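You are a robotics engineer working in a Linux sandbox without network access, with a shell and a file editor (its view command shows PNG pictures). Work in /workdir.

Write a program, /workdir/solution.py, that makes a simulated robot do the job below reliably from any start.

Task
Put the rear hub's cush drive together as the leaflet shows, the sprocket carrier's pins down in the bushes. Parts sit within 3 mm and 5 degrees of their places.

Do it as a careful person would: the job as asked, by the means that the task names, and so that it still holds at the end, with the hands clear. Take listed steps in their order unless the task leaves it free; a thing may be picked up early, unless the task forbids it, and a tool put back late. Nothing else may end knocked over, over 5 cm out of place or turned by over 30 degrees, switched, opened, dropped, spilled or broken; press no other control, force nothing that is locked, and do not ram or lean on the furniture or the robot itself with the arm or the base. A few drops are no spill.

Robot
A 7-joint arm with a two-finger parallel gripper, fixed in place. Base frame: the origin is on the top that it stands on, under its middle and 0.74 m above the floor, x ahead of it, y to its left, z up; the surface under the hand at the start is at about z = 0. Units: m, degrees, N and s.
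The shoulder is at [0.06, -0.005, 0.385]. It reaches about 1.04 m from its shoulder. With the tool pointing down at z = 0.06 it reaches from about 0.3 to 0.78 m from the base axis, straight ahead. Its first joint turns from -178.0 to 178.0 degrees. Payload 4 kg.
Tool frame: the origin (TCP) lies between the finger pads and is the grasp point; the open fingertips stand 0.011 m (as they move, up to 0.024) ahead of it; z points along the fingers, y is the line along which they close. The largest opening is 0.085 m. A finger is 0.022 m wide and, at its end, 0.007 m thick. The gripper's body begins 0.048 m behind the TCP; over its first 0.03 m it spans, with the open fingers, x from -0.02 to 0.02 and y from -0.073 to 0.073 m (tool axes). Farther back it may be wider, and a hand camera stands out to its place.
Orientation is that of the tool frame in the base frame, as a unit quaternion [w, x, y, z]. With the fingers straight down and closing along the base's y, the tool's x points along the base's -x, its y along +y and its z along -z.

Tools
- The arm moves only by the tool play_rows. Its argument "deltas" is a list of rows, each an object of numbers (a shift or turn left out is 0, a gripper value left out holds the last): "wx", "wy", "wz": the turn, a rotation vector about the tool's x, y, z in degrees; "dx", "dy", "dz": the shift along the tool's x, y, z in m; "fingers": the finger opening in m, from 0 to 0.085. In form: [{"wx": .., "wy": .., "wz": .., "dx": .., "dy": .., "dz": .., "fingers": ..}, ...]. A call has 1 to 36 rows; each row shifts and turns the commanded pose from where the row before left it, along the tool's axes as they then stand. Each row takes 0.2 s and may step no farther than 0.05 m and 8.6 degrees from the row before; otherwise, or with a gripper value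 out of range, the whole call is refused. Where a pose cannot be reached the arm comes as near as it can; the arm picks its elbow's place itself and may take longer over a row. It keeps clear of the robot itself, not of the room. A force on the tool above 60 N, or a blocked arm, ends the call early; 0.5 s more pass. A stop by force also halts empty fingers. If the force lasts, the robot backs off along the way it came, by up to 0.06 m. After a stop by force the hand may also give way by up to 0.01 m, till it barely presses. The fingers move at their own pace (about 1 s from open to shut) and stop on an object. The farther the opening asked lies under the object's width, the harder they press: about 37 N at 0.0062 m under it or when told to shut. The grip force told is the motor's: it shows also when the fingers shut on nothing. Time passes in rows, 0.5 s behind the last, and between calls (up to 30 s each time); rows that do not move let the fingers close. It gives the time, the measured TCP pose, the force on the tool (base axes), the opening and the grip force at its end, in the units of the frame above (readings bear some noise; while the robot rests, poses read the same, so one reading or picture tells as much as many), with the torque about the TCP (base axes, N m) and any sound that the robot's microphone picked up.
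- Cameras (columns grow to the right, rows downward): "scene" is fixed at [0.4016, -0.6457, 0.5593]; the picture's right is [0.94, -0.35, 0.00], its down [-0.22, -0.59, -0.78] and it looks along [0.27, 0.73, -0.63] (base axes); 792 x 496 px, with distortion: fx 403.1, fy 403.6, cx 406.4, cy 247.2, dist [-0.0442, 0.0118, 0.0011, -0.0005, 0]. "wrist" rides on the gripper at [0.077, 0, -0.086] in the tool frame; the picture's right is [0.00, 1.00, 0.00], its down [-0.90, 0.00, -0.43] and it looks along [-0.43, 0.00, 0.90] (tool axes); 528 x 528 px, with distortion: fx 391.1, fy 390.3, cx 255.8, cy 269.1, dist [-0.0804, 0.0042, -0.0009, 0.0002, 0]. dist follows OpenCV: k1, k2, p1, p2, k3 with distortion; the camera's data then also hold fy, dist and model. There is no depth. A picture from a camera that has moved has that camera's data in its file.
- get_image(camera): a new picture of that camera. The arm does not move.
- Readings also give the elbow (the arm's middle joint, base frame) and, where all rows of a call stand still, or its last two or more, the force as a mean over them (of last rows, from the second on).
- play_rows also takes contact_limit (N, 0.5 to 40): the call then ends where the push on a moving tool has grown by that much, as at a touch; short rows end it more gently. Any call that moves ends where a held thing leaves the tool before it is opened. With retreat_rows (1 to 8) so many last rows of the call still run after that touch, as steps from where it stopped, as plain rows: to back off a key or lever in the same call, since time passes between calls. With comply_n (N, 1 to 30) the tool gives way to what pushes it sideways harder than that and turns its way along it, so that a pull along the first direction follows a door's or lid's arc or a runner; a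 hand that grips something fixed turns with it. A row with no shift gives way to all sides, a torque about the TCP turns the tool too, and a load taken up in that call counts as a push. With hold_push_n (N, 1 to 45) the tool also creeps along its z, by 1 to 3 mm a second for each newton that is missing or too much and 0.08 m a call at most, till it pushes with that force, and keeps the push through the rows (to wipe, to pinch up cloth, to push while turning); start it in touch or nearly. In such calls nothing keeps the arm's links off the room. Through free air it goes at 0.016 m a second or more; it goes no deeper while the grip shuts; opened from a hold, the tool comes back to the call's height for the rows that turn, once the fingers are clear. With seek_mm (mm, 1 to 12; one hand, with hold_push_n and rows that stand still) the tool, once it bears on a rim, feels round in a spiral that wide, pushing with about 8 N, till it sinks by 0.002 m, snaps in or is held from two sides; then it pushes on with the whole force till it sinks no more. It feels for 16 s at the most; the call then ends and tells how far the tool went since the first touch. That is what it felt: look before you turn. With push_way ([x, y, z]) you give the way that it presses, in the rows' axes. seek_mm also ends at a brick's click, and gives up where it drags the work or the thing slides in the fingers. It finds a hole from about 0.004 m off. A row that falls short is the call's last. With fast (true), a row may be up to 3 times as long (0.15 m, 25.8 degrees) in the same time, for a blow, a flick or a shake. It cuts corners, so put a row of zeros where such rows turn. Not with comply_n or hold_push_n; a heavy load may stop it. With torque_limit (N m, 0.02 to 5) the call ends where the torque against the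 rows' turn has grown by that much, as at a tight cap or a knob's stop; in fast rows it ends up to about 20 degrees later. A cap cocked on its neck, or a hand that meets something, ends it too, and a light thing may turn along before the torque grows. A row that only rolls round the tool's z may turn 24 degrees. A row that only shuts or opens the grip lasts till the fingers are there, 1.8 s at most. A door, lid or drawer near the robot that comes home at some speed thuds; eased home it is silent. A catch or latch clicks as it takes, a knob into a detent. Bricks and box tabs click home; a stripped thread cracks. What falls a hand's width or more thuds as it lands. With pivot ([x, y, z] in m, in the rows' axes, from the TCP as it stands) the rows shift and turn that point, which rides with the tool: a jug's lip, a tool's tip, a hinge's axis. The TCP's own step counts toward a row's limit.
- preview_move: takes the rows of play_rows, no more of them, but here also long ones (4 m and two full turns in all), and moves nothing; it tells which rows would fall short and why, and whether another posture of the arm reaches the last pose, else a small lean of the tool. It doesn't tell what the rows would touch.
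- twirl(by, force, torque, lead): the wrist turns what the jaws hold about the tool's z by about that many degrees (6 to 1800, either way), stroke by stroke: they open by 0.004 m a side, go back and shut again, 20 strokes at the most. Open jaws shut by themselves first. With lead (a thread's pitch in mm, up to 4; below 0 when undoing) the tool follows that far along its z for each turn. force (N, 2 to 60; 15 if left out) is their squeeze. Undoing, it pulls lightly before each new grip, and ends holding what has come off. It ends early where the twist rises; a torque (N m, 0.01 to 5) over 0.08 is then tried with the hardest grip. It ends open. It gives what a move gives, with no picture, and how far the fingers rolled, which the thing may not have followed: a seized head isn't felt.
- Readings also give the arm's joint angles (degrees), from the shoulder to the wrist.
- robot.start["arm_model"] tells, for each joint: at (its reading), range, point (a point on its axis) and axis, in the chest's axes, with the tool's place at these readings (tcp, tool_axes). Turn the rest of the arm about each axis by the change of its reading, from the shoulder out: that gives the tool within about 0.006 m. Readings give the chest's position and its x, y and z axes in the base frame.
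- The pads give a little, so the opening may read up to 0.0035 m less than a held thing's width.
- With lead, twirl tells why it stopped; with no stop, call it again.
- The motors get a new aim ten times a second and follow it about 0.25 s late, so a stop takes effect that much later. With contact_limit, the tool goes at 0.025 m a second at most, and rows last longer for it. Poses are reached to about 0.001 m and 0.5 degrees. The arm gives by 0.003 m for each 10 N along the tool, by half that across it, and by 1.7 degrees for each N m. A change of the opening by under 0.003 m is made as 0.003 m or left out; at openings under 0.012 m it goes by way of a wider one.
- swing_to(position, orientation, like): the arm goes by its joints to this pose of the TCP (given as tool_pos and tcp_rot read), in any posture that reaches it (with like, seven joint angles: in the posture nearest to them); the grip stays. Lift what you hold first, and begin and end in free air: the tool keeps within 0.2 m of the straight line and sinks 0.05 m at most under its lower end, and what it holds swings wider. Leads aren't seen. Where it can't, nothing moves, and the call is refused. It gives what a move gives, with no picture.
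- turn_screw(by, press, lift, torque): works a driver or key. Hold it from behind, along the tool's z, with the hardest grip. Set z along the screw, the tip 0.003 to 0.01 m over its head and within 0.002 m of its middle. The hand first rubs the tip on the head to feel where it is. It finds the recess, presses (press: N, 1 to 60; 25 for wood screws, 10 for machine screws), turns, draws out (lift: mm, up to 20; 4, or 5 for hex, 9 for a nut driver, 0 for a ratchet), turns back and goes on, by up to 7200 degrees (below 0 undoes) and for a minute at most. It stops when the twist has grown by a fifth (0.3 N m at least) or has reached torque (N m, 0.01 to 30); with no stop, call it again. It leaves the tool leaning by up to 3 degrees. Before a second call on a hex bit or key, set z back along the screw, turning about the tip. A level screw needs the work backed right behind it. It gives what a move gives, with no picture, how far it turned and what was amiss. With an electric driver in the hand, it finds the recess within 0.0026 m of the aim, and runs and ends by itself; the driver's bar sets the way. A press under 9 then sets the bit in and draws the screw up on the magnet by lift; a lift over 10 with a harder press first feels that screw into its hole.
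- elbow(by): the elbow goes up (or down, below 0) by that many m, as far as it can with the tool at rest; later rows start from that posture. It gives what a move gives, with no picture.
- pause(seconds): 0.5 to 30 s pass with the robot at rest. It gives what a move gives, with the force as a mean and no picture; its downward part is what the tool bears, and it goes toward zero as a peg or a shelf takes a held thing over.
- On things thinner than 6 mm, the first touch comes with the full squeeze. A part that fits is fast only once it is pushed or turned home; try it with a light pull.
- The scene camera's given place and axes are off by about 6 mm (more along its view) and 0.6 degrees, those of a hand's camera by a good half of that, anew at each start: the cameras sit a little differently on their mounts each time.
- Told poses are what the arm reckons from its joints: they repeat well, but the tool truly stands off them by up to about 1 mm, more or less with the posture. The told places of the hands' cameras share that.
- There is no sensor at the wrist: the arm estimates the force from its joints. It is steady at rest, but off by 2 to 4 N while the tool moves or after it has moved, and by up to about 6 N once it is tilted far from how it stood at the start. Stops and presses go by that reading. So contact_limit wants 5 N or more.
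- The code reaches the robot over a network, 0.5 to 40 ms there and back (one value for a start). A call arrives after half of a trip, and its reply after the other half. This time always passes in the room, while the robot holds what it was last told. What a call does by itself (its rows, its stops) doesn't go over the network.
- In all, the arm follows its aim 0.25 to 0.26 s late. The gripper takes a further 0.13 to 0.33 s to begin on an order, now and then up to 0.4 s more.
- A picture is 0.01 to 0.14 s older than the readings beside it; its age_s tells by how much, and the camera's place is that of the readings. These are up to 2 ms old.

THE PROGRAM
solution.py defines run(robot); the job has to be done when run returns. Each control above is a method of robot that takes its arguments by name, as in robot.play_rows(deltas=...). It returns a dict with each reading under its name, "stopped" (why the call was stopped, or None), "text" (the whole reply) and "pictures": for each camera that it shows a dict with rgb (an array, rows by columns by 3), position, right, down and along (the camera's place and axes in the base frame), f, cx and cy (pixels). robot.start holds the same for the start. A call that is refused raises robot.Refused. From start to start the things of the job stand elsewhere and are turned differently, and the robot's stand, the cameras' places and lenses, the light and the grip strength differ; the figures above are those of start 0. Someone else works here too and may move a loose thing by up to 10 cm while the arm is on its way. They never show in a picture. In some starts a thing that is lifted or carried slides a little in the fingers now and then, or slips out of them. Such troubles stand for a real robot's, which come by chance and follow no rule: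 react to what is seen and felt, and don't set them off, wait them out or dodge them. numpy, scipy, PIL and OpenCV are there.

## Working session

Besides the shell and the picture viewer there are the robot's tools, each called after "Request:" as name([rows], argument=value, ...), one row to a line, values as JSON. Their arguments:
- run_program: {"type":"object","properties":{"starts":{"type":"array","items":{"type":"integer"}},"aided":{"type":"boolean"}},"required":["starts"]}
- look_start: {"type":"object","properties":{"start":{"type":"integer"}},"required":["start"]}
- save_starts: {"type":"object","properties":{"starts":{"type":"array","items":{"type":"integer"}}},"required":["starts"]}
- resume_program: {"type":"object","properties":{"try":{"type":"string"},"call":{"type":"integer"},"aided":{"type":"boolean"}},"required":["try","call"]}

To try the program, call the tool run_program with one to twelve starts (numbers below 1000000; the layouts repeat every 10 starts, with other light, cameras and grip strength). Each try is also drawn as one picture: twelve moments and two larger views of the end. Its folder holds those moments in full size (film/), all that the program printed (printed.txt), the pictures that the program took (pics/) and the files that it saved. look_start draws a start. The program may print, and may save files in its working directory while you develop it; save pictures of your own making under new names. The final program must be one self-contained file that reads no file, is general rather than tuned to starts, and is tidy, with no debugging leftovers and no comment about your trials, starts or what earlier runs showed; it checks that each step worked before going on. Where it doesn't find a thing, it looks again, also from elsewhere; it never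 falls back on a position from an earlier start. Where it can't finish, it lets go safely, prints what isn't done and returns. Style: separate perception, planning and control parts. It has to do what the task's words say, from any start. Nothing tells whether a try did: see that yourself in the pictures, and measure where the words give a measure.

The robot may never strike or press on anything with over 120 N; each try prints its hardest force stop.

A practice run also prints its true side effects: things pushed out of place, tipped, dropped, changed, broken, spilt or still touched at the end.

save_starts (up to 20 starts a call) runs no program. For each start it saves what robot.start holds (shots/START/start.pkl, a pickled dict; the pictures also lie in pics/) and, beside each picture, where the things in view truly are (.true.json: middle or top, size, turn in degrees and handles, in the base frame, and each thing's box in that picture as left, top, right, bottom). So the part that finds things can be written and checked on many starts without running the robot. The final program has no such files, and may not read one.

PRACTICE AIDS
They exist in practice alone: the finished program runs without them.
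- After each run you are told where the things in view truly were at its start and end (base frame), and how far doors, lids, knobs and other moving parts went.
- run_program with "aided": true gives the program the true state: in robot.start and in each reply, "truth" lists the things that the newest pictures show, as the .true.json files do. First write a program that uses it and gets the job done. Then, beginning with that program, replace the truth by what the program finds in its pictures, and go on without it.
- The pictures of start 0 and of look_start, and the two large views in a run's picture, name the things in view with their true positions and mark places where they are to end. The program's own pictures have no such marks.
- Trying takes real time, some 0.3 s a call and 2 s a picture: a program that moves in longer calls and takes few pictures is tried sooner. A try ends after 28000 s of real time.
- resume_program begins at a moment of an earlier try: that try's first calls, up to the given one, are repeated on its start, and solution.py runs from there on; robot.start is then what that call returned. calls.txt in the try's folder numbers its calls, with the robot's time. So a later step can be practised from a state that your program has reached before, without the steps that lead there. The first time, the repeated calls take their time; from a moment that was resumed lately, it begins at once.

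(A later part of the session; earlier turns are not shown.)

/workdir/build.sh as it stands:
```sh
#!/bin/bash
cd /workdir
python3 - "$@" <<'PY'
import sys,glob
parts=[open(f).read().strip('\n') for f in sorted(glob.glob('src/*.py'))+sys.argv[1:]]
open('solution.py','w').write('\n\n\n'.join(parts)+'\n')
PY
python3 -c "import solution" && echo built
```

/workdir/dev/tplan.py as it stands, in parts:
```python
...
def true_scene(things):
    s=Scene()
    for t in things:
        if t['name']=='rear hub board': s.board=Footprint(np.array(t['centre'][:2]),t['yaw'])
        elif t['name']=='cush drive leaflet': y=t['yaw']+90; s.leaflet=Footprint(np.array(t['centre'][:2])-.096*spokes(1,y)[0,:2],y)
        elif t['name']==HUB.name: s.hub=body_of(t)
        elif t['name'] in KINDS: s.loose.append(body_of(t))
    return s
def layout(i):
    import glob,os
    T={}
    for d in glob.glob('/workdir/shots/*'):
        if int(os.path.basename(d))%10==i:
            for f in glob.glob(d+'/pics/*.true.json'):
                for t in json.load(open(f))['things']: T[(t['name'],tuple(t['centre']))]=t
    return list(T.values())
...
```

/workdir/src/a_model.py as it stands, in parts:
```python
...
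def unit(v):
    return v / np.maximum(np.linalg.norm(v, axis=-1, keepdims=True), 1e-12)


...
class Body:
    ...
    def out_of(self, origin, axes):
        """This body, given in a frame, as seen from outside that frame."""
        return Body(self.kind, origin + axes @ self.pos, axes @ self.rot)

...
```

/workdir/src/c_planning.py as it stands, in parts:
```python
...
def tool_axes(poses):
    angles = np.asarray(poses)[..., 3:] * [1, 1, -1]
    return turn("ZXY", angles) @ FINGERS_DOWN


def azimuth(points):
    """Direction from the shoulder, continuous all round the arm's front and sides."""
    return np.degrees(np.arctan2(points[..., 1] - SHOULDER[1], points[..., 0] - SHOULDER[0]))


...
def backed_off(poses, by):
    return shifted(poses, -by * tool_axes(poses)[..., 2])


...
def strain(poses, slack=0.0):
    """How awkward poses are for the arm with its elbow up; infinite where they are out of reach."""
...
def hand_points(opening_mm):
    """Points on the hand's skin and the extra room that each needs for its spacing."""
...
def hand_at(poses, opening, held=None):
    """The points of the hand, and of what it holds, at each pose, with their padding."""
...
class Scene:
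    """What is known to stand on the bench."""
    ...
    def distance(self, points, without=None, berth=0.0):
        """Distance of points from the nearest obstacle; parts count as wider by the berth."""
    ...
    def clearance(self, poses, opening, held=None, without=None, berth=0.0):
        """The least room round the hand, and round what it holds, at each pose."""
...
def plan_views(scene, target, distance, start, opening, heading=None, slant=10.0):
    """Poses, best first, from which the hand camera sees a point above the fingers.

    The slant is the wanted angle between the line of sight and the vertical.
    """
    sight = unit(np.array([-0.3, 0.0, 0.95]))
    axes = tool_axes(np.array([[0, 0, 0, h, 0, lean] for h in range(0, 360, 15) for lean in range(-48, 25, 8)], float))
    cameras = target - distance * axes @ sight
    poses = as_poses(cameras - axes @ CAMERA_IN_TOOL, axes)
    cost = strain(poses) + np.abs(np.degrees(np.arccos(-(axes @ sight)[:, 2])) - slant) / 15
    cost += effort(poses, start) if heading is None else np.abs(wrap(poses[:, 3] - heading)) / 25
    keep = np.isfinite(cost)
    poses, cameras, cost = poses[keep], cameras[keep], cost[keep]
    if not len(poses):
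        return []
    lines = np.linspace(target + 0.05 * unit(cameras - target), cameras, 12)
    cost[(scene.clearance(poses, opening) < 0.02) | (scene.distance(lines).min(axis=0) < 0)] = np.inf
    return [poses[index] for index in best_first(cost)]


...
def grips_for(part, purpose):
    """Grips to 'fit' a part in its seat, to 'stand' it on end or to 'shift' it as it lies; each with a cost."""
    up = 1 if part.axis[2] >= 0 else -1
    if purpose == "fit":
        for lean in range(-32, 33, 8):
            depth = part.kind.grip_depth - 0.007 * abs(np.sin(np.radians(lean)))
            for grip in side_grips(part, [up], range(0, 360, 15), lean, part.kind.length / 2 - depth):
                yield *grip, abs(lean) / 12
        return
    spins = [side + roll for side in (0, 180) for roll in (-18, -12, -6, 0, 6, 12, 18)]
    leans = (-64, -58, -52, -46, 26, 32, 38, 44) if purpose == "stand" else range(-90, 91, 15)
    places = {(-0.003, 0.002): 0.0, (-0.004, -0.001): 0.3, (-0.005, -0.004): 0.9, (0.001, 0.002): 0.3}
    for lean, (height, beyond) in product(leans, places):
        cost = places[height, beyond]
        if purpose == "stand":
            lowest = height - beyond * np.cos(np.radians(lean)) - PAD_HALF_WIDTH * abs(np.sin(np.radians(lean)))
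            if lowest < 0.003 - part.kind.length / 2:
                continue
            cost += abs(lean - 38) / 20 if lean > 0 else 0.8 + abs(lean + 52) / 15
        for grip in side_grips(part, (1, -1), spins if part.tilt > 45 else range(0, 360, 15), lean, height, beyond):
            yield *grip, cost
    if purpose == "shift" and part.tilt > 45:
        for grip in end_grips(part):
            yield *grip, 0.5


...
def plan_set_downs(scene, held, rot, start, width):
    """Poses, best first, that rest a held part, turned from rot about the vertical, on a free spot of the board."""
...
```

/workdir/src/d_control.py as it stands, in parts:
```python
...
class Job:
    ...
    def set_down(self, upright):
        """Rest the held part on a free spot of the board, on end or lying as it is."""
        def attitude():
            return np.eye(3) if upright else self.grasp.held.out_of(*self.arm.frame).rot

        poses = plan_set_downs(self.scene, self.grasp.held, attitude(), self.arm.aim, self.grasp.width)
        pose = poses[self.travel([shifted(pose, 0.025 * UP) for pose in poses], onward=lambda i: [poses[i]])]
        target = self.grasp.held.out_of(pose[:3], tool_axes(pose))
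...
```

```bash
cd /workdir && cat dev/dbg.py dev/stub.py dev/tplan.py dev/geom.py
```

```text
# ---------------- debug wrapper (development only) ----------------
import pickle, time, traceback
LOG=[]; STATE={}
KINDS={k.name:k for k in (TUBE,BUSH,SPACER,CARRIER,HUB)}
def body_of(t):
    k=KINDS[t['name']]; c=np.array(t['centre'],float)
    if k in (HUB,CARRIER): return Body(k,c,turn('z',t['yaw']+90))
    if 45<t['tilt']<135: return Body(k,c,frame_along(turn('z',t['yaw'])@[0,1.,0]))
    return Body(k,c,np.eye(3))
def fmt(v):
    if isinstance(v,Body): return f"{v.kind.name.split()[-1]}{np.round(v.pos*1e3,1).tolist()}t{v.tilt:.1f}"
    if isinstance(v,np.ndarray): return str(np.round(v,3).tolist())
    if callable(v): return ''
    return str(v)
def traced(cls,name):
    f=getattr(cls,name)
    def g(self,*a,**k):
        STATE['tag']=name; STATE.setdefault('stack',[]).append(name)
        print(f"[{self.arm.reading['t']:.0f}s c{STATE['calls']}]{' '*len(STATE['stack'])}{name}",*[fmt(v) for v in a])
        try: return f(self,*a,**k)
        finally: STATE['stack'].pop()
    setattr(cls,name,g)
for n in ('find_bench','calibrate_camera','pick','set_down','insert','is_seated','recover','withdraw','search'): traced(Job,n)
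class Spy:
    def __init__(s,robot): s.r=robot; s.start=robot.start; s.Refused=robot.Refused; s.last=robot.start; STATE['calls']=0; STATE['truth']=robot.start.get('truth'); STATE['stack']=[]
    def __getattr__(s,name):
        def f(**k):
            o=getattr(s.r,name)(**k); STATE['calls']+=1
            if name=='get_image':
                STATE['truth']=o.get('truth'); job=STATE['job']; p=dict(o['pictures'][k['camera']])
                p['rgb']=cv2.imencode('.png',p['rgb'])[1]
                B=lambda b:(b.kind.name,b.pos.copy(),b.rot.copy())
                LOG.append(dict(call=STATE['calls'],tag='/'.join(STATE['stack']),pic=p,pos=s.last['tool_pos'],quat=s.last['tcp_rot'],width=s.last['width'],t=s.last['t'],truth=o.get('truth'),
                    mount=job.arm.mount.copy(),held=B(job.grasp.held) if job.grasp else None,filled=set(job.scene.filled),loose=[B(b) for b in job.scene.loose],
                    hub=job.scene.hub and B(job.scene.hub),board=job.scene.board and (job.scene.board.xy,job.scene.board.yaw),leaflet=job.scene.leaflet and (job.scene.leaflet.xy,job.scene.leaflet.yaw)))
            elif name=='preview_move':
                if 'fall short' in o['text']: print('      preview:',o['text'][:130])
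            else:
                s.last=o
                if o['stopped'] or 'contact_limit' in k or 'hold_push_n' in k or name=='elbow':
                    print('      ',name,'tcp',o['tool_pos'],'F',o['wrist_force'],'w',o['width'],'J',np.round(o['joint angles']).astype(int).tolist(),(o['stopped'] or '')[:60 if 'contact_limit' in k else 200])
                if any(w in o['text'] for w in ('thud','click','sound','heard')): print('      SOUND',o['text'][-150:])
            return o
        return f
_Job_init=Job.__init__
def _init(self,robot): _Job_init(self,robot); STATE['job']=self
Job.__init__=_init
_run=run
def run(robot):
    t0=time.time()
    try: _run(Spy(robot))
    except Exception: traceback.print_exc(); print(traceback.format_exc())
    pickle.dump(LOG,open('log.pkl','wb'))
    print('real',round(time.time()-t0),'cpu',round(time.process_time()),'pictures',len(LOG))
# ---------------- perception from the truth (development only) ----------------
class Picture:
    def __init__(s,data,mount=None,hand=None): s.hand=hand; s.truth=STATE['truth']; s.pos=np.array(data['position'])
def _all(p): return [body_of(t) for t in p.truth if t['name'] in KINDS]
def _named(ps,name): return [t for p in ps for t in p.truth if t['name']==name]
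def find_hubs(p): return [b for b in _all(p) if b.kind is HUB]
def find_board(ps,hub): return Footprint(hub.pos[:2]+[.035,0],-90)
def find_leaflet(ps,hub):
    t=_named(ps,'cush drive leaflet')
    return t and Footprint(np.array(t[0]['centre'][:2])-[.096,0],t[0]['yaw']+90)
def calibrate(ps,hub): return np.zeros(6),hub
def update_parts(p,loose,hub,fitted,board,leaflet):
    new=[b for b in _all(p) if b.kind is not HUB and all(b.kind is not f.kind or np.linalg.norm(b.pos-f.pos)>.005 for f in fitted)]
    return new+[b for b in loose if all(np.linalg.norm(b.pos-n.pos)>.015 for n in new) and np.linalg.norm(b.pos[:2]-p.hand[0][:2])>.09]
def _near(b,p,d):
    c=[n for n in _all(p) if n.kind is b.kind and np.linalg.norm(n.pos-b.pos)<d]
    return c[0] if c else None
def measure_at_rest(b,p,others): return _near(b,p,.01)
def measure_in_hand(held,p):
    n=_near(held.out_of(*p.hand[:2]),p,.02)
    if n is None: return None
    t=[t for t in p.truth if np.allclose(t['centre'],n.pos)][0]
    r=n.into(*p.hand[:2]); print('      in hand',np.round((r.pos-held.pos)*1e3,1),'tilt',t['tilt'])
    return Body(held.kind,r.pos,r.rot if held.kind is CARRIER and False else held.rot)
def sits_at(b,p,others): return _near(b,p,.003) is not None
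import json,time,sys
for f in ('a_model','c_planning'): exec(open(f'/workdir/src/{f}.py').read(),globals())
KINDS={k.name:k for k in (TUBE,BUSH,SPACER,CARRIER,HUB)}
def body_of(t):
    k=KINDS[t['name']]; c=np.array(t['centre'],float)
    if k in (HUB,CARRIER): return Body(k,c,turn('z',t['yaw']+90))
    if t['tilt']>45: return Body(k,c,frame_along(turn('z',t['yaw'])@[0,1.,0]))
    return Body(k,c,np.eye(3))
def true_scene(things):
    s=Scene()
    for t in things:
        if t['name']=='rear hub board': s.board=Footprint(np.array(t['centre'][:2]),t['yaw'])
        elif t['name']=='cush drive leaflet': y=t['yaw']+90; s.leaflet=Footprint(np.array(t['centre'][:2])-.096*spokes(1,y)[0,:2],y)
        elif t['name']==HUB.name: s.hub=body_of(t)
        elif t['name'] in KINDS: s.loose.append(body_of(t))
    return s
def layout(i):
    import glob,os
    T={}
    for d in glob.glob('/workdir/shots/*'):
        if int(os.path.basename(d))%10==i:
            for f in glob.glob(d+'/pics/*.true.json'):
                for t in json.load(open(f))['things']: T[(t['name'],tuple(t['centre']))]=t
    return list(T.values())
if __name__=='__main__':
    json.dump([layout(i) for i in range(10)],open('/workdir/dev/layouts.json','w'))
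    np.set_printoptions(precision=3,suppress=True)
    for i in range(10):
        s=true_scene(layout(i)); start=np.array([.25,.4,.2,-110,0,0.]); print('==',i,len(s.loose))
        for p in s.loose:
            t0=time.time(); pur='fit' if p.tilt<20 else 'stand'
            g=plan_grasps(s,p,pur,start)
            if not g: pur='shift'; g=plan_grasps(s,p,pur,start)
            if not g: print('NONE',p); continue
            g=g[0]
            if pur!='fit' or abs(g.pose[5])>1:
                print(p.kind.name[:6],p.pos,pur,g.pose[3:].round(),round(g.opening,3),'room',s.clearance(g.pose,g.opening,without=p),strain(g.pose).round(2),end=' ')
                if pur!='fit':
                    d=plan_set_downs(s,g.held,np.eye(3) if pur=='stand' else tool_axes(g.pose)@g.held.rot,g.pose,g.width); print('->',d[0] if d else None,end=' ')
                print(round(time.time()-t0,1))
import numpy as np, cv2, pickle, sys
from scipy.spatial.transform import Rotation as Rot
from scipy.optimize import least_squares
from scipy.ndimage import map_coordinates
class Cam:
    def __init__(s,p):
        s.rgb=p['rgb']; s.pos=np.array(p['position'],float)
        M=np.array([p['right'],p['down'],p['along']],float).T; U,_,V=np.linalg.svd(M); s.R=U@V
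        s.f=np.array([p['f'],p['fy']]); s.c=np.array([p['cx'],p['cy']]); s.d=p['dist']
        s.img=cv2.GaussianBlur(s.rgb.astype(np.float32),(0,0),0.7)
    def proj(s,P,e=np.zeros(6),intr=np.zeros(4)):
        q=((P-s.pos)@s.R-e[:3])@Rot.from_rotvec(e[3:]).as_matrix()
        x=q[...,0]/q[...,2];y=q[...,1]/q[...,2];r=x*x+y*y;k1,k2,p1,p2,_=s.d;g=1+(k1+intr[3])*r+k2*r*r
        return np.stack([x*g+2*p1*x*y+p2*(r+2*x*x),y*g+p1*(r+2*y*y)+2*p2*x*y],-1)*s.f*(1+intr[0])+s.c+intr[1:3]
def circ(c,r,n):
    a=np.arange(n)*2*np.pi/n; u=np.stack([np.cos(a),np.sin(a),0*a],1); t=np.stack([-np.sin(a),np.cos(a),0*a],1)
    return np.array(c)+r*u,t,u
def search(cam,uv,n,k,wts=None):
    s=np.arange(-k-1,k+1.01,.25); P=uv[:,None]+s[None,:,None]*n[:,None]
    pr=np.stack([map_coordinates(cam.img[...,c],[P[...,1],P[...,0]],order=1,mode='nearest') for c in range(3)],-1)
    g=pr[:,8:]-pr[:,:-8]; g=(pr[:,6:-2]-pr[:,2:-6])
    m=np.einsum('nkc,nc->nk',g,wts); i=m.argmax(1); best=m.max(1)
    ok=(i>0)&(i<m.shape[1]-1)&(best>12)&(uv.min(1)>5)&(uv.max(1)<522)
    i=np.clip(i,1,m.shape[1]-2); ar=np.arange(len(i)); a,b,c=m[ar,i-1],m[ar,i],m[ar,i+1]
    off=s[4:-4][i]+.25*.5*(a-c)/np.minimum(a-2*b+c,-1e-6)
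    return uv+off[:,None]*n,ok
def fit(cams,model,x0,names,free,ks,show=None):
    x=np.array(x0,float); fr=[names.index(f) for f in free]
    for k in ks:
        g=dict(zip(names,x)); P,T,W,lab=model(g); e=x[:6]; intr=x[6:10]; obs=[]
        for c in cams:
            uv=c.proj(P,e,intr); t=c.proj(P+T*1e-4,e,intr)-uv; t/=np.linalg.norm(t,axis=1)[:,None]
            n=np.stack([-t[:,1],t[:,0]],1)
            q,ok=search(c,uv,n,k,W); ok&=~((uv[:,1]>325)&((uv[:,0]<135)|(uv[:,0]>390)))
            obs.append((q,n,ok))
        def res(y,split=False):
            xx=x.copy(); xx[fr]=y; P=model(dict(zip(names,xx)))[0]
            r=[((c.proj(P,xx[:6],xx[6:10])-q)*n).sum(1)[ok] for c,(q,n,ok) in zip(cams,obs)]
            return r if split else np.concatenate(r)
        r=least_squares(res,x[fr],loss='cauchy',f_scale=max(.3,k/5),x_scale='jac',max_nfev=15); x[fr]=r.x
    rs=res(r.x,True); print('med res per view',np.round([np.median(abs(v)) for v in rs],2))
    L=np.concatenate([lab[ok] for q,n,ok in obs]); R=np.concatenate(rs)
    print({l:(round(float(np.median(abs(R[L==l]))),2),int((L==l).sum()*100/(lab==l).sum()/len(cams))) for l in dict.fromkeys(lab.tolist())})
    if show:
        out=[]
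        for c in cams[:6]:
            im=cv2.resize(c.rgb[...,::-1],None,fx=1.5,fy=1.5)
            for u in c.proj(model(dict(zip(names,x)))[0],x[:6],x[6:10]): cv2.circle(im,tuple(((u+.5)*1.5*8-4).astype(int)),6,(0,255,0),-1,cv2.LINE_AA,3)
            out.append(im[130:660,130:660])
        cv2.imwrite(show,np.vstack([np.hstack(out[:3]),np.hstack(out[3:6])]))
    return dict(zip(names,x))
def pack(items):
    P=np.vstack([i[1][0] for i in items]);T=np.vstack([i[1][1] for i in items])
    W=np.vstack([np.tile(i[2],(len(i[1][0]),1)) for i in items]); lab=np.concatenate([[i[0]]*len(i[1][0]) for i in items]); return P,T,W,lab
G=np.ones(3)/3; RED=np.array([1,-.5,-.5])
def hub(g):
    c=np.array([g['x'],g['y'],g['z']]); it=[('ro',circ(c+[0,0,g['dzr']],g['ro'],48),-RED),('ri',circ(c+[0,0,g['dzr']],g['ri'],40),RED),('bo',circ(c+[0,0,g['dzr']],g['bo'],40),-G),('bi',circ(c+[0,0,g['dzr']],g['bi'],32),G)]
    for k in range(5):
        a=g['yaw']+k*2*np.pi/5; pc=c+g['pr']*np.array([np.cos(a),np.sin(a),0])
        it+=[('pi',circ(pc,g['pi'],32),G),('po',circ(pc,g['po'],32),-G)]
    it+=[('wo',circ(c+[0,0,g['dzw']],g['wo'],80),-G),('wi',circ(c+[0,0,g['dzw']],g['wi'],80),G)]
    return pack(it)
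def car(g):
    c=np.array([g['x'],g['y'],0]); z=lambda h:c+[0,0,h]; Y=np.array([.5,.5,-1])
    it=[('bo',circ(z(g['zb']),g['bo'],48),-G),('bi',circ(z(g['zb']),g['bi'],48),G),('yi',circ(z(g['zs']),g['yi'],60),Y)]
    for k in range(15):
        a=g['yaw']+g['dh']+k*2*np.pi/15; it+=[('h',circ(z(g['zs'])+g['hr']*np.array([np.cos(a),np.sin(a),0]),g['h'],10),Y)]
    for k in range(5):
        a=g['yaw']+k*2*np.pi/5; it+=[('n',circ(z(g['zn'])+g['nr']*np.array([np.cos(a),np.sin(a),0]),g['n'],12),Y)]
    return pack(it)
if __name__=='__main__':
    S=pickle.load(open('runs/006_start12/shots.pkl','rb'))
    cams=[Cam(s[1]) for s in S if s[0]=='hub']
    E=['ex','ey','ez','rx','ry','rz']; I=['f','cx','cy','k1']
    g=dict.fromkeys(E+I,0.); g.update(x=.205,y=.43,z=.044,yaw=0,dzr=0,dzw=0,ro=.0232,ri=.0175,bo=.026,bi=.0142,pr=.049,pi=.0168,po=.0205,wo=.072,wi=.068)
    red=lambda g:tuple(v[:88] for v in hub(g))
    g=fit(cams,red,list(g.values()),list(g),E+['x','y','z'],[12,8,4,2]); print(g)
    g=fit(cams,hub,list(g.values()),list(g),[k for k in g if k not in I],[4,3,2,1.5,1.5],'pics/m1.png'); print({k:round(v*1e3,2) for k,v in g.items()})
    g2=fit(cams,hub,list(g.values()),list(g),list(g),[1.5,1.5]); print({k:round(v*1e3,2) for k,v in g2.items()})
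    cams=[Cam(s[1]) for s in S if s[0]=='car']
    h={k:g[k] for k in E+I}; h.update(x=.24,y=.23,yaw=np.pi,zb=.062,bo=.023,bi=.0165,zs=.04,yi=.045,dh=np.radians(12),hr=.062,h=.004,zn=.044,nr=.05,n=.0052)
    h=fit(cams,car,list(h.values()),list(h),[k for k in h if k not in E+I],[6,4,3,2,1.5,1.5],'pics/m2.png'); print({k:round(v*1e3,2) for k,v in h.items()})
```

View /workdir/start0/pics/000_scene.png

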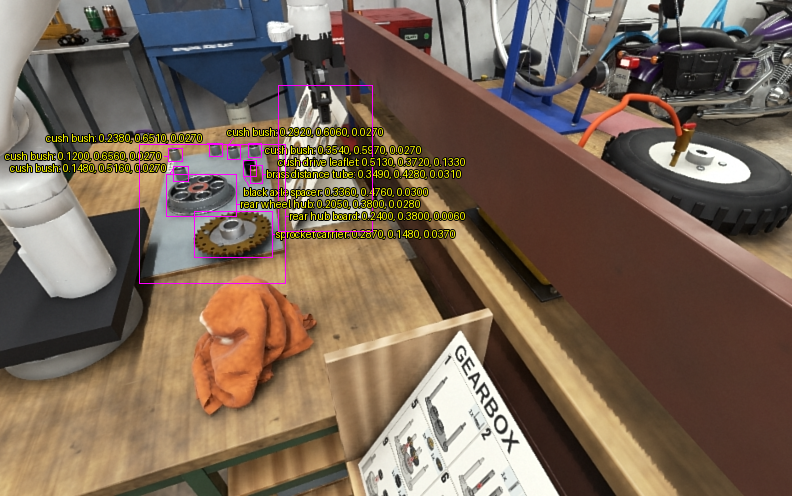

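```bash
cd /workdir && python3 dev/tplan.py; ls pics runs/007_start0; python3 -c "
import json
L=json.load(open('dev/layouts.json'))
for i,l in enumerate(L):
    print('==',i)
    for t in l: print('  ',t['name'],t['centre'],t.get('size'),t['yaw'],t['tilt'])
" | head -130
```

```text
== 0 8
sprock [0.287 0.148 0.037] fit [-126.    0.    8.] 0.066 room [0.04] 0.11 0.0
== 1 8
cush b [0.465 0.703 0.015] stand [-178.    0.  -46.] 0.046 room [0.004] 1.26 -> [   0.388    0.492    0.044 -240.       0.      44.   ] 0.3
cush b [0.211 0.704 0.027] fit [-105.    0.   -8.] 0.046 room [0.018] 0.0 0.0
cush b [0.365 0.64  0.027] fit [-105.    0.   -8.] 0.046 room [0.007] 0.0 0.0
== 2 8
cush b [0.057 0.529 0.015] stand [-177.    0.   38.] 0.046 room [0.008] 0.0 -> [   0.133    0.545    0.041 -180.       0.     -52.   ] 0.1
cush b [0.066 0.696 0.015] stand [-179.   -6.   26.] 0.046 room [0.007] 0.0 -> None 0.1
cush b [0.419 0.704 0.015] stand [-183.   -6.  -46.] 0.046 room [0.006] 0.88 -> [   0.337    0.469    0.041 -246.       0.      44.   ] 0.2
== 3 8
brass  [0.454 0.377 0.013] stand [-0.  0. 26.] 0.042 room [0.008] 0.49 -> None 0.5
cush b [0.308 0.753 0.015] stand [-269.    0.   32.] 0.046 room [0.009] 1.05 -> [  0.289   0.609   0.04  -60.      0.    -58.   ] 0.3
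cush b [0.377 0.692 0.027] fit [-105.    0.  -16.] 0.046 room [0.017] 0.0 0.0
cush b [0.123 0.55  0.015] stand [ 0.  0. 38.] 0.046 room [0.008] 0.0 -> [  0.389   0.51    0.041 -60.      0.    -52.   ] 0.1
cush b [0.365 0.64  0.027] fit [-105.    0.   -8.] 0.046 room [0.018] 0.0 0.0
== 4 8
cush b [0.152 0.717 0.027] fit [-105.    0.   -8.] 0.046 room [0.018] 0.0 0.0
cush b [0.278 0.694 0.027] fit [-105.    0.   -8.] 0.046 room [0.018] 0.0 0.0
cush b [0.345 0.755 0.015] stand [-87.  -6. -46.] 0.046 room [0.007] 0.54 -> [  0.273   0.573   0.042 -26.      0.     44.   ] 0.3
cush b [0.358 0.651 0.027] fit [-105.    0.   -8.] 0.046 room [0.018] 0.0 0.0
== 5 8
cush b [0.235 0.702 0.027] fit [-105.    0.   -8.] 0.046 room [0.018] 0.0 0.0
cush b [0.306 0.759 0.015] stand [-87.  -6. -46.] 0.046 room [0.007] 0.7 -> [ 0.151  0.647  0.042 -6.     0.    44.   ] 0.3
== 6 8
cush b [0.124 0.654 0.015] stand [-1.  0. 38.] 0.046 room [0.008] 0.0 -> [  0.389   0.54    0.041 -60.      0.    -52.   ] 0.1
== 7 8
cush b [0.189 0.709 0.027] fit [-105.    0.   -8.] 0.046 room [0.018] 0.0 0.0
cush b [0.254 0.809 0.015] stand [-93.   0. -46.] 0.046 room [0.008] 0.87 -> [ 0.083  0.615  0.041 -0.     0.    44.   ] 0.2
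cush b [0.265 0.69  0.027] fit [-105.    0.   -8.] 0.046 room [0.018] 0.0 0.0
== 8 8
brass  [0.354 0.614 0.013] stand [-0.  0. 38.] 0.042 room [0.006] 0.0 -> [  0.289   0.55    0.041 -60.      0.    -52.   ] 0.2
cush b [0.019 0.692 0.015] stand [-182.    0.   32.] 0.046 room [0.009] 0.49 -> [   0.083    0.539    0.04  -160.       0.     -58.   ] 0.1
cush b [0.121 0.71  0.027] fit [-105.    0.   -8.] 0.046 room [0.018] 0.0 0.0
sprock [0.242 0.151 0.036] fit [-119.    0.    8.] 0.066 room [0.036] 0.37 0.0
black  [0.354 0.335 0.015] stand [-1.  0. 38.] 0.047 room [0.008] 1.05 -> [  0.289   0.55    0.04  -60.      0.    -52.   ] 0.3
== 9 8
cush b [0.244 0.807 0.015] stand [-94.   6. -46.] 0.046 room [0.006] 1.0 -> [  0.243   0.619   0.041 -14.      0.     44.   ] 0.2
cush b [0.319 0.765 0.027] fit [-105.   -0.  -24.] 0.046 room [0.016] 0.0 0.0
cush b [0.151 0.723 0.027] fit [-105.    0.   -8.] 0.046 room [0.018] 0.0 0.0
cush b [0.314 0.69  0.027] fit [-105.    0.   -8.] 0.046 room [0.018] 0.0 0.0
black  [0.454 0.307 0.015] stand [-1.  0. 26.] 0.047 room [0.005] 0.87 -> None 0.4
pics:
leaf.png
m1.png
m2.png
m3.png

runs/007_start0:
calls.txt
film
film.png
pics
printed.txt
shots.pkl
solution.py
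== 0
   brass distance tube [0.349, 0.428, 0.031] [0.026, 0.026, 0.038] -15.0 0
   cush bush [0.292, 0.606, 0.027] [0.03, 0.03, 0.03] -106.0 0
   cush bush [0.12, 0.656, 0.027] [0.03, 0.03, 0.03] 82.0 0
   cush bush [0.238, 0.651, 0.027] [0.03, 0.03, 0.03] 81.0 0
   cush bush [0.148, 0.516, 0.027] [0.03, 0.03, 0.03] 44.0 0
   cush bush [0.354, 0.597, 0.027] [0.03, 0.03, 0.03] -15.0 0
   sprocket carrier [0.287, 0.148, 0.037] [0.158, 0.158, 0.05] -171.0 0
   black axle spacer [0.336, 0.476, 0.03] [0.031, 0.031, 0.036] -90.0 0
   cush drive leaflet [0.513, 0.372, 0.133] [0.42, 0.193, 0.265] -91.0 0
   rear hub board [0.24, 0.38, 0.006] [0.58, 0.29, 0.012] -90.0 0
   rear wheel hub [0.205, 0.38, 0.028] [0.168, 0.168, 0.032] -90.0 0
== 1
   brass distance tube [0.402, 0.596, 0.031] [0.026, 0.026, 0.038] -109.0 0
   cush bush [0.224, 0.635, 0.027] [0.03, 0.03, 0.03] -112.0 0
   cush bush [0.465, 0.703, 0.015] [0.03, 0.03, 0.03] -88.0 90
   cush bush [0.211, 0.704, 0.027] [0.03, 0.03, 0.03] -132.0 0
   cush bush [0.176, 0.565, 0.027] [0.03, 0.03, 0.03] 112.0 0
   cush bush [0.365, 0.64, 0.027] [0.03, 0.03, 0.03] -90.0 0
   sprocket carrier [0.315, 0.209, 0.037] [0.158, 0.158, 0.05] -172.0 0
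   black axle spacer [0.336, 0.578, 0.03] [0.031, 0.031, 0.036] -8.0 0
   rear wheel hub [0.255, 0.43, 0.028] [0.168, 0.168, 0.032] -90.0 0
   rear hub board [0.29, 0.43, 0.006] [0.58, 0.29, 0.012] -90.0 0
   cush drive leaflet [0.56, 0.456, 0.133] [0.42, 0.193, 0.265] -89.0 0
== 2
   brass distance tube [0.382, 0.534, 0.031] [0.026, 0.026, 0.038] 87.0 0
   cush bush [0.057, 0.529, 0.015] [0.03, 0.03, 0.03] 93.0 90
   cush bush [0.066, 0.696, 0.015] [0.03, 0.03, 0.03] -89.0 90
   cush bush [0.419, 0.704, 0.015] [0.03, 0.03, 0.03] 87.0 90
   cush bush [0.192, 0.59, 0.027] [0.03, 0.03, 0.03] 101.0 0
   cush bush [0.263, 0.651, 0.027] [0.03, 0.03, 0.03] 27.0 0
   sprocket carrier [0.24, 0.23, 0.037] [0.158, 0.158, 0.05] -90.0 0
   black axle spacer [0.366, 0.285, 0.03] [0.031, 0.031, 0.036] -126.0 0
   cush drive leaflet [0.513, 0.42, 0.133] [0.42, 0.193, 0.265] -90.0 0
   rear hub board [0.24, 0.43, 0.006] [0.58, 0.29, 0.012] -90.0 0
   rear wheel hub [0.205, 0.43, 0.028] [0.168, 0.168, 0.032] -90.0 0
== 3
   brass distance tube [0.454, 0.377, 0.013] [0.026, 0.026, 0.038] 90.0 90
   cush bush [0.308, 0.753, 0.015] [0.03, 0.03, 0.03] -179.0 90
   cush bush [0.191, 0.604, 0.027] [0.03, 0.03, 0.03] -117.0 0
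   cush bush [0.377, 0.692, 0.027] [0.03, 0.03, 0.03] 123.0 0
   cush bush [0.123, 0.55, 0.015] [0.03, 0.03, 0.03] 90.0 90
   cush bush [0.365, 0.64, 0.027] [0.03, 0.03, 0.03] -90.0 0
   sprocket carrier [0.377, 0.191, 0.037] [0.158, 0.158, 0.05] 177.0 0
   black axle spacer [0.382, 0.373, 0.03] [0.031, 0.031, 0.036] 25.0 0
   cush drive leaflet [0.571, 0.43, 0.133] [0.42, 0.193, 0.265] -90.0 0Traceback (most recent call last):
  File "<string>", line 6, in <module>
    for t in l: print('  ',t['name'],t['centre'],t.get('size'),t['yaw'],t['tilt'])
                                                               ~^^^^^^^
KeyError: 'yaw'
```

```bash
cd /workdir && cat > /tmp/t1.py <<'E'
exec(open('/workdir/dev/tplan.py').read().split("if __name__")[0])
np.set_printoptions(precision=3,suppress=True)
for i in (2,3,6,8):
    s=true_scene(layout(i)); start=np.array([.25,.4,.2,-110,0,0.]); print('==',i)
    for p in s.loose:
        if p.tilt<20: continue
        print(p.kind.name,p.pos)
        for h in (0,-180,-90,-270):
          for lean in (-52,-46,-58):
            pose=np.array([*p.pos,h,0,lean],float); pose=backed_off(pose,.0218)
            if abs(tool_axes(pose)[:,1]@p.axis)>.3: continue
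            pts,pad=hand_at(pose[None],.046); d=s.distance(pts,p)[0]-pad; k=d.argmin()
            print('   ',h,lean,'strain',strain(pose).round(2),'room',d[k].round(4),hand_points(46)[0][k])
E
python3 /tmp/t1.py
```

```text
== 2
cush bush [0.057 0.529 0.015]
    0 -52 strain 1.11 room 0.0018 [-0.02  -0.071 -0.06 ]
    0 -46 strain 1.01 room 0.0072 [-0.011  0.023  0.022]
    0 -58 strain 1.19 room -0.0069 [-0.038 -0.038 -0.088]
    -180 -52 strain 1.11 room 0.0064 [-0.011  0.023  0.022]
    -180 -46 strain 1.01 room 0.0072 [-0.011  0.023  0.022]
    -180 -58 strain 1.18 room 0.0058 [-0.011  0.023  0.022]
cush bush [0.066 0.696 0.015]
    0 -52 strain inf room 0.0064 [-0.011  0.023  0.022]
    0 -46 strain inf room 0.0072 [-0.011  0.023  0.022]
    0 -58 strain inf room 0.0058 [-0.011  0.023  0.022]
    -180 -52 strain inf room 0.0064 [-0.011  0.023  0.022]
    -180 -46 strain inf room 0.0072 [-0.011  0.023  0.022]
    -180 -58 strain inf room 0.0058 [-0.011  0.023  0.022]
cush bush [0.419 0.704 0.015]
    0 -52 strain inf room -0.1287 [-0.045 -0.045 -0.35 ]
    0 -46 strain inf room -0.1067 [-0.045 -0.045 -0.35 ]
    0 -58 strain inf room -0.1472 [-0.045 -0.045 -0.35 ]
    -180 -52 strain inf room 0.0064 [-0.011  0.023  0.022]
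    -180 -46 strain 1.26 room 0.0072 [-0.011  0.023  0.022]
    -180 -58 strain inf room 0.0058 [-0.011  0.023  0.022]
== 3
brass distance tube [0.454 0.377 0.013]
    0 -52 strain inf room -0.1237 [-0.045 -0.027 -0.245]
    0 -46 strain inf room -0.0987 [-0.045 -0.045 -0.245]
    0 -58 strain inf room -0.1471 [-0.045 -0.009 -0.245]
    -180 -52 strain inf room -0.0101 [-0.02  0.   -0.04]
    -180 -46 strain 2.41 room -0.0075 [-0.02  0.   -0.04]
    -180 -58 strain inf room -0.0124 [-0.02  0.   -0.06]
cush bush [0.308 0.753 0.015]
    -90 -52 strain 1.39 room -0.0105 [-0.02   0.071 -0.04 ]
    -90 -46 strain 0.99 room -0.0042 [-0.02   0.071 -0.04 ]
    -90 -58 strain inf room -0.017 [-0.02   0.071 -0.04 ]
    -270 -52 strain inf room 0.0064 [-0.011  0.023  0.022]
    -270 -46 strain inf room 0.0072 [-0.011  0.023  0.022]
    -270 -58 strain inf room 0.0058 [-0.011  0.023  0.022]
cush bush [0.123 0.55  0.015]
    0 -52 strain 1.01 room -0.0105 [-0.02   0.053 -0.04 ]
    0 -46 strain 0.94 room -0.0042 [-0.02   0.053 -0.04 ]
    0 -58 strain 1.05 room -0.0162 [-0.02   0.053 -0.04 ]
    -180 -52 strain 1.01 room 0.0064 [-0.011  0.023  0.022]
    -180 -46 strain 0.88 room 0.0072 [-0.011  0.023  0.022]
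    -180 -58 strain 1.11 room 0.0058 [-0.011  0.023  0.022]
== 6
cush bush [0.124 0.654 0.015]
    0 -52 strain inf room -0.0064 [-0.038 -0.019 -0.07 ]
    0 -46 strain inf room 0.0034 [-0.038 -0.019 -0.07 ]
    0 -58 strain inf room -0.0118 [-0.038 -0.019 -0.07 ]
    -180 -52 strain 0.9 room 0.0064 [-0.011  0.023  0.022]
    -180 -46 strain 0.43 room 0.0072 [-0.011  0.023  0.022]
    -180 -58 strain 1.36 room 0.0058 [-0.011  0.023  0.022]
== 8
brass distance tube [0.354 0.614 0.013]
    0 -52 strain inf room -0.1047 [-0.045 -0.045 -0.35 ]
    0 -46 strain inf room -0.0827 [-0.045 -0.045 -0.35 ]
    0 -58 strain inf room -0.1232 [-0.045 -0.045 -0.35 ]
    -180 -52 strain 0.42 room -0.0084 [-0.038 -0.019 -0.07 ]
    -180 -46 strain 0.22 room 0.0014 [-0.038 -0.038 -0.07 ]
    -180 -58 strain 0.59 room -0.0096 [-0.038 -0.019 -0.07 ]
cush bush [0.019 0.692 0.015]
    0 -52 strain inf room -0.0064 [-0.038  0.019 -0.07 ]
    0 -46 strain inf room 0.0034 [-0.038  0.019 -0.07 ]
    0 -58 strain inf room -0.0166 [-0.038  0.019 -0.07 ]
    -180 -52 strain inf room 0.0064 [-0.011  0.023  0.022]
    -180 -46 strain inf room 0.0072 [-0.011  0.023  0.022]
    -180 -58 strain inf room 0.0058 [-0.011  0.023  0.022]
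black axle spacer [0.354 0.335 0.015]
    0 -52 strain inf room -0.1218 [-0.045  0.009 -0.245]
    0 -46 strain inf room -0.0969 [-0.045 -0.027 -0.245]
    0 -58 strain inf room -0.1452 [-0.045  0.027 -0.245]
    -180 -52 strain inf room 0.0037 [-0.011  0.023  0.007]
    -180 -46 strain inf room 0.0046 [-0.011  0.023  0.012]
    -180 -58 strain inf room 0.0017 [-0.011  0.023  0.007]
```

```bash
cd /workdir && python3 - <<'E'
import re
p='src/c_planning.py'; s=open(p).read()
s=s.replace("leans = (-64, -58, -52, -46, 26, 32, 38, 44)","leans = (-58, -52, -46, 26, 32, 38, 44)")
open(p,'w').write(s)
p='src/d_control.py'; s=open(p).read()
s=s.replace('''        def attitude():
            return np.eye(3) if upright else self.grasp.held.out_of(*self.arm.frame).rot

        poses = plan_set_downs(self.scene, self.grasp.held, attitude(), self.arm.aim, self.grasp.width)
''','''        held, width = self.grasp.held, self.grasp.width
        poses = plan_set_downs(self.scene, held, np.eye(3), self.arm.aim, width) if upright else []
        poses = poses or plan_set_downs(self.scene, held, held.out_of(*self.arm.frame).rot, self.arm.aim, width)
''')
open(p,'w').write(s)
E
python3 dev/tplan.py | grep -v " fit "; ./build.sh dev/dbg.py dev/stub.py
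```

```text
== 0 8
== 1 8
cush b [0.465 0.703 0.015] stand [-178.    0.  -46.] 0.046 room [0.004] 1.26 -> [   0.388    0.492    0.044 -240.       0.      44.   ] 0.3
== 2 8
cush b [0.057 0.529 0.015] stand [-177.    0.   38.] 0.046 room [0.008] 0.0 -> [   0.133    0.545    0.041 -180.       0.     -52.   ] 0.1
cush b [0.066 0.696 0.015] stand [ 1.  6. 32.] 0.046 room [0.006] 0.03 -> [   0.135    0.635    0.04  -146.       0.     -58.   ] 0.1
cush b [0.419 0.704 0.015] stand [-183.   -6.  -46.] 0.046 room [0.006] 0.88 -> [   0.337    0.469    0.041 -246.       0.      44.   ] 0.2
== 3 8
brass  [0.454 0.377 0.013] stand [-0.  6. 32.] 0.042 room [0.004] 1.08 -> [  0.39    0.523   0.041 -66.      0.    -58.   ] 0.5
cush b [0.308 0.753 0.015] stand [-269.    0.   32.] 0.046 room [0.009] 1.05 -> [  0.289   0.609   0.04  -60.      0.    -58.   ] 0.3
cush b [0.123 0.55  0.015] stand [ 0.  0. 38.] 0.046 room [0.008] 0.0 -> [  0.389   0.51    0.041 -60.      0.    -52.   ] 0.1
== 4 8
cush b [0.345 0.755 0.015] stand [-87.  -6. -46.] 0.046 room [0.007] 0.54 -> [  0.273   0.573   0.042 -26.      0.     44.   ] 0.3
== 5 8
cush b [0.306 0.759 0.015] stand [-87.  -6. -46.] 0.046 room [0.007] 0.7 -> [ 0.151  0.647  0.042 -6.     0.    44.   ] 0.3
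== 6 8
cush b [0.124 0.654 0.015] stand [-1.  0. 38.] 0.046 room [0.008] 0.0 -> [  0.389   0.54    0.041 -60.      0.    -52.   ] 0.1
== 7 8
cush b [0.254 0.809 0.015] stand [-93.   0. -46.] 0.046 room [0.008] 0.87 -> [ 0.083  0.615  0.041 -0.     0.    44.   ] 0.2
== 8 8
brass  [0.354 0.614 0.013] stand [-0.  0. 38.] 0.042 room [0.006] 0.0 -> [  0.289   0.55    0.041 -60.      0.    -52.   ] 0.2
cush b [0.019 0.692 0.015] stand [-182.    0.   32.] 0.046 room [0.009] 0.49 -> [   0.083    0.539    0.04  -160.       0.     -58.   ] 0.1
black  [0.354 0.335 0.015] stand [-1.  0. 38.] 0.047 room [0.008] 1.05 -> [  0.289   0.55    0.04  -60.      0.    -52.   ] 0.3
== 9 8
cush b [0.244 0.807 0.015] stand [-94.   6. -46.] 0.046 room [0.006] 1.0 -> [  0.243   0.619   0.041 -14.      0.     44.   ] 0.2
black  [0.454 0.307 0.015] stand [-181.    6.  -46.] 0.047 room [0.003] 2.55 -> [  0.401   0.354   0.045 -94.      0.     44.   ] 0.5
built
```

Request:
run_program(starts=[2], aided=true)

```text
start 2: the program ran to its end; ended at 3 s after 2 calls; force stops 0; side effects: none; picture: runs/008_start2/film.png
truly, at the start (base frame, m): brass distance tube middle [0.382, 0.534, 0.031], turned 87.0 degrees; cush bush middle [0.057, 0.529, 0.015], turned 93.0 degrees; cush bush middle [0.066, 0.696, 0.015], turned -89.0 degrees; cush bush middle [0.419, 0.704, 0.015], turned 87.0 degrees; cush bush middle [0.192, 0.59, 0.027], turned 101.0 degrees; cush bush middle [0.263, 0.651, 0.027], turned 27.0 degrees; sprocket carrier middle [0.24, 0.23, 0.037], turned -90.0 degrees; black axle spacer middle [0.366, 0.285, 0.03], turned -126.0 degrees; cush drive leaflet middle [0.513, 0.42, 0.133], turned -90.0 degrees; rear hub board middle [0.24, 0.43, 0.006],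 turned -90.0 degrees; rear wheel hub middle [0.205, 0.43, 0.028], turned -90.0 degrees
truly, at the end (base frame, m): brass distance tube middle [0.382, 0.534, 0.031], turned 87.0 degrees; cush bush middle [0.057, 0.529, 0.015], turned 93.0 degrees; cush bush middle [0.066, 0.696, 0.015], turned -89.0 degrees; cush bush middle [0.419, 0.704, 0.015], turned 87.0 degrees; cush bush middle [0.192, 0.59, 0.027], turned 101.0 degrees; cush bush middle [0.263, 0.651, 0.027], turned 27.0 degrees; sprocket carrier middle [0.24, 0.23, 0.037], turned -90.0 degrees; black axle spacer middle [0.366, 0.285, 0.03], turned -126.0 degrees; cush drive leaflet middle [0.513, 0.42, 0.133], turned -90.0 degrees; rear hub board middle [0.24, 0.43, 0.006], turned -90.0 degrees; rear wheel hub middle [0.205, 0.43, 0.028], turned -90.0 degrees
[0s c0] find_bench
Not done: the hub, its board and the leaflet were not found.
[2s c1] withdraw
real 2 cpu 0 pictures 0
```

```bash
cd /workdir && python3 - <<'E'
p='src/c_planning.py'; s=open(p).read()
s=s.replace('''    lines = np.linspace(target + 0.05 * unit(cameras - target), cameras, 12)
    cost[(scene.clearance(poses, opening) < 0.02) | (scene.distance(lines).min(axis=0) < 0)] = np.inf
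''','''    cost[scene.clearance(poses, opening) < 0.02] = np.inf
    if scene.leaflet:
        sight_lines = np.linspace(target + 0.05 * unit(cameras - target), cameras, 12)
        cost[scene.distance(sight_lines).min(axis=0) < 0] = np.inf
''')
open(p,'w').write(s)
E
cat > /tmp/t2.py <<'E'
exec(open('/workdir/dev/tplan.py').read().split("if __name__")[0])
np.set_printoptions(precision=3,suppress=True)
for i in range(10):
    t=true_scene(layout(i)); s=Scene(); start=np.array([.25,.4,.35,-110,0,0.])
    print(i,[ (lambda v:(v[0].round(2).tolist() if v else None))(plan_views(s,t.hub.pos,.55,start,.085,heading=azimuth(t.hub.pos)+h,slant=0)) for h in (-100,-260,-180)])
E
python3 /tmp/t2.py; ./build.sh dev/dbg.py dev/stub.py
```

```text
0 [[0.24, 0.36, 0.47, -30.0, 0.0, -16.0], [0.17, 0.39, 0.47, -195.0, 0.0, -16.0], [0.2, 0.35, 0.47, -105.0, 0.0, -16.0]]
1 [[0.29, 0.41, 0.47, -30.0, 0.0, -16.0], [0.22, 0.44, 0.47, -195.0, 0.0, -16.0], [0.24, 0.4, 0.47, -120.0, 0.0, -16.0]]
2 [[0.24, 0.41, 0.47, -30.0, 0.0, -16.0], [0.17, 0.44, 0.47, -195.0, 0.0, -16.0], [0.2, 0.4, 0.47, -105.0, 0.0, -16.0]]
3 [[0.29, 0.41, 0.47, -30.0, 0.0, -16.0], [0.22, 0.44, 0.47, -195.0, 0.0, -16.0], [0.24, 0.4, 0.47, -120.0, 0.0, -16.0]]
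4 [[0.24, 0.41, 0.47, -30.0, 0.0, -16.0], [0.17, 0.44, 0.47, -195.0, 0.0, -16.0], [0.2, 0.4, 0.47, -105.0, 0.0, -16.0]]
5 [[0.24, 0.41, 0.47, -30.0, 0.0, -16.0], [0.17, 0.44, 0.47, -195.0, 0.0, -16.0], [0.2, 0.4, 0.47, -105.0, 0.0, -16.0]]
6 [[0.29, 0.36, 0.47, -30.0, 0.0, -16.0], [0.22, 0.39, 0.47, -195.0, 0.0, -16.0], [0.24, 0.35, 0.47, -120.0, 0.0, -16.0]]
7 [[0.19, 0.47, 0.47, -15.0, 0.0, -16.0], [0.12, 0.48, 0.47, -180.0, 0.0, -16.0], [0.15, 0.45, 0.47, -105.0, 0.0, -16.0]]
8 [[0.19, 0.42, 0.47, -15.0, 0.0, -16.0], [0.12, 0.43, 0.47, -180.0, 0.0, -16.0], [0.15, 0.4, 0.47, -105.0, 0.0, -16.0]]
9 [[0.29, 0.46, 0.47, -30.0, 0.0, -16.0], [0.22, 0.49, 0.47, -195.0, 0.0, -16.0], [0.25, 0.45, 0.47, -105.0, 0.0, -16.0]]
built
```

Request:
run_program(starts=[2], aided=true)

```text
start 2: the program ran to its end; ended at 26 s after 45 calls; force stops 0; side effects: none; picture: runs/009_start2/film.png
truly, at the start (base frame, m): brass distance tube middle [0.382, 0.534, 0.031], turned 87.0 degrees; cush bush middle [0.057, 0.529, 0.015], turned 93.0 degrees; cush bush middle [0.066, 0.696, 0.015], turned -89.0 degrees; cush bush middle [0.419, 0.704, 0.015], turned 87.0 degrees; cush bush middle [0.192, 0.59, 0.027], turned 101.0 degrees; cush bush middle [0.263, 0.651, 0.027], turned 27.0 degrees; sprocket carrier middle [0.24, 0.23, 0.037], turned -90.0 degrees; black axle spacer middle [0.366, 0.285, 0.03], turned -126.0 degrees; cush drive leaflet middle [0.513, 0.42, 0.133], turned -90.0 degrees; rear hub board middle [0.24, 0.43, 0.006], turned -90.0 degrees; rear wheel hub middle [0.205, 0.43, 0.028], turned -90.0 degrees
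truly, at the end (base frame, m): brass distance tube middle [0.382, 0.534, 0.031], turned 87.0 degrees; cush bush middle [0.057, 0.529, 0.015], turned 93.0 degrees; cush bush middle [0.066, 0.696, 0.015], turned -89.0 degrees; cush bush middle [0.419, 0.704, 0.015], turned 87.0 degrees; cush bush middle [0.192, 0.59, 0.027], turned 101.0 degrees; cush bush middle [0.263, 0.651, 0.027], turned 27.0 degrees; sprocket carrier middle [0.24, 0.23, 0.037], turned -90.0 degrees; black axle spacer middle [0.366, 0.285, 0.03], turned -126.0 degrees
    preview: would fall short: row 2 (row 2: the arm would meet the robot's body; short by 0.32 m and 21.0 degrees; another posture of the arm 
      preview: would fall short: row 2 (row 2: the arm would meet the robot's body; short by 0.339 m and 21.0 degrees; another posture of the arm
      preview: would fall short: row 2, 3 (row 2: the arm would meet the robot's body; short by 0.061 m and 5.0 degrees; another posture of the a
       elbow tcp [0.4158, 0.209, 0.447] F [0.0, 0.0, -0.2] w 0.0851 J [8, 17, -24, 80, -1, 86, 104] 
      preview: would fall short: row 2 (row 2: the arm would meet the robot's body; short by 0.34 m and 0.0 degrees; another posture of the arm r
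      preview: would fall short: row 2 (row 2: the arm would meet the robot's body; short by 0.334 m and 7.0 degrees; another posture of the arm 
      preview: would fall short: row 2 (row 2: the arm would meet the robot's body; short by 0.34 m and 7.0 degrees; another posture of the arm r
      preview: would fall short: row 2 (row 2: the arm would meet the robot's body; short by 0.327 m and 14.0 degrees; another posture of the arm
      preview: would fall short: row 2 (row 2: the arm would meet the robot's body; short by 0.333 m and 13.0 degrees; another posture of the arm
      preview: would fall short: row 2 (row 2: the arm would meet the robot's body; short by 0.32 m and 21.0 degrees; another posture of the arm 
      preview: would fall short: row 2 (row 2: the arm would meet the robot's body; short by 0.339 m and 21.0 degrees; another posture of the arm
      preview: would fall short: row 2, 3 (row 2: the arm would meet the robot's body; short by 0.079 m and 7.0 degrees; another posture of the a
      preview: would fall short: row 4, 5, 6, 7 (row 4: the arm would meet the robot's body; short by 0.082 m and 17.0 degrees; another posture o
      preview: would fall short: row 4, 5, 6, 7, 8 (row 4: the arm would meet the robot's body; short by 0.019 m and 4.0 degrees; another posture
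       elbow tcp [0.4686, -0.0684, 0.4473] F [-0.5, 1.4, -0.1] w 0.0851 J [-20, 16, -6, 81, -6, 85, 105] 
      preview: would fall short: row 4, 5, 6, 7 (row 4: the arm would meet the robot's body; short by 0.082 m and 17.0 degrees; another posture o
      preview: would fall short: row 4, 5, 6, 7, 8 (row 4: the arm would meet the robot's body; short by 0.019 m and 4.0 degrees; another posture
Not done: the hub, its board and the leaflet were not found.
[25s c44] withdraw
real 60 cpu 1 pictures 7
```

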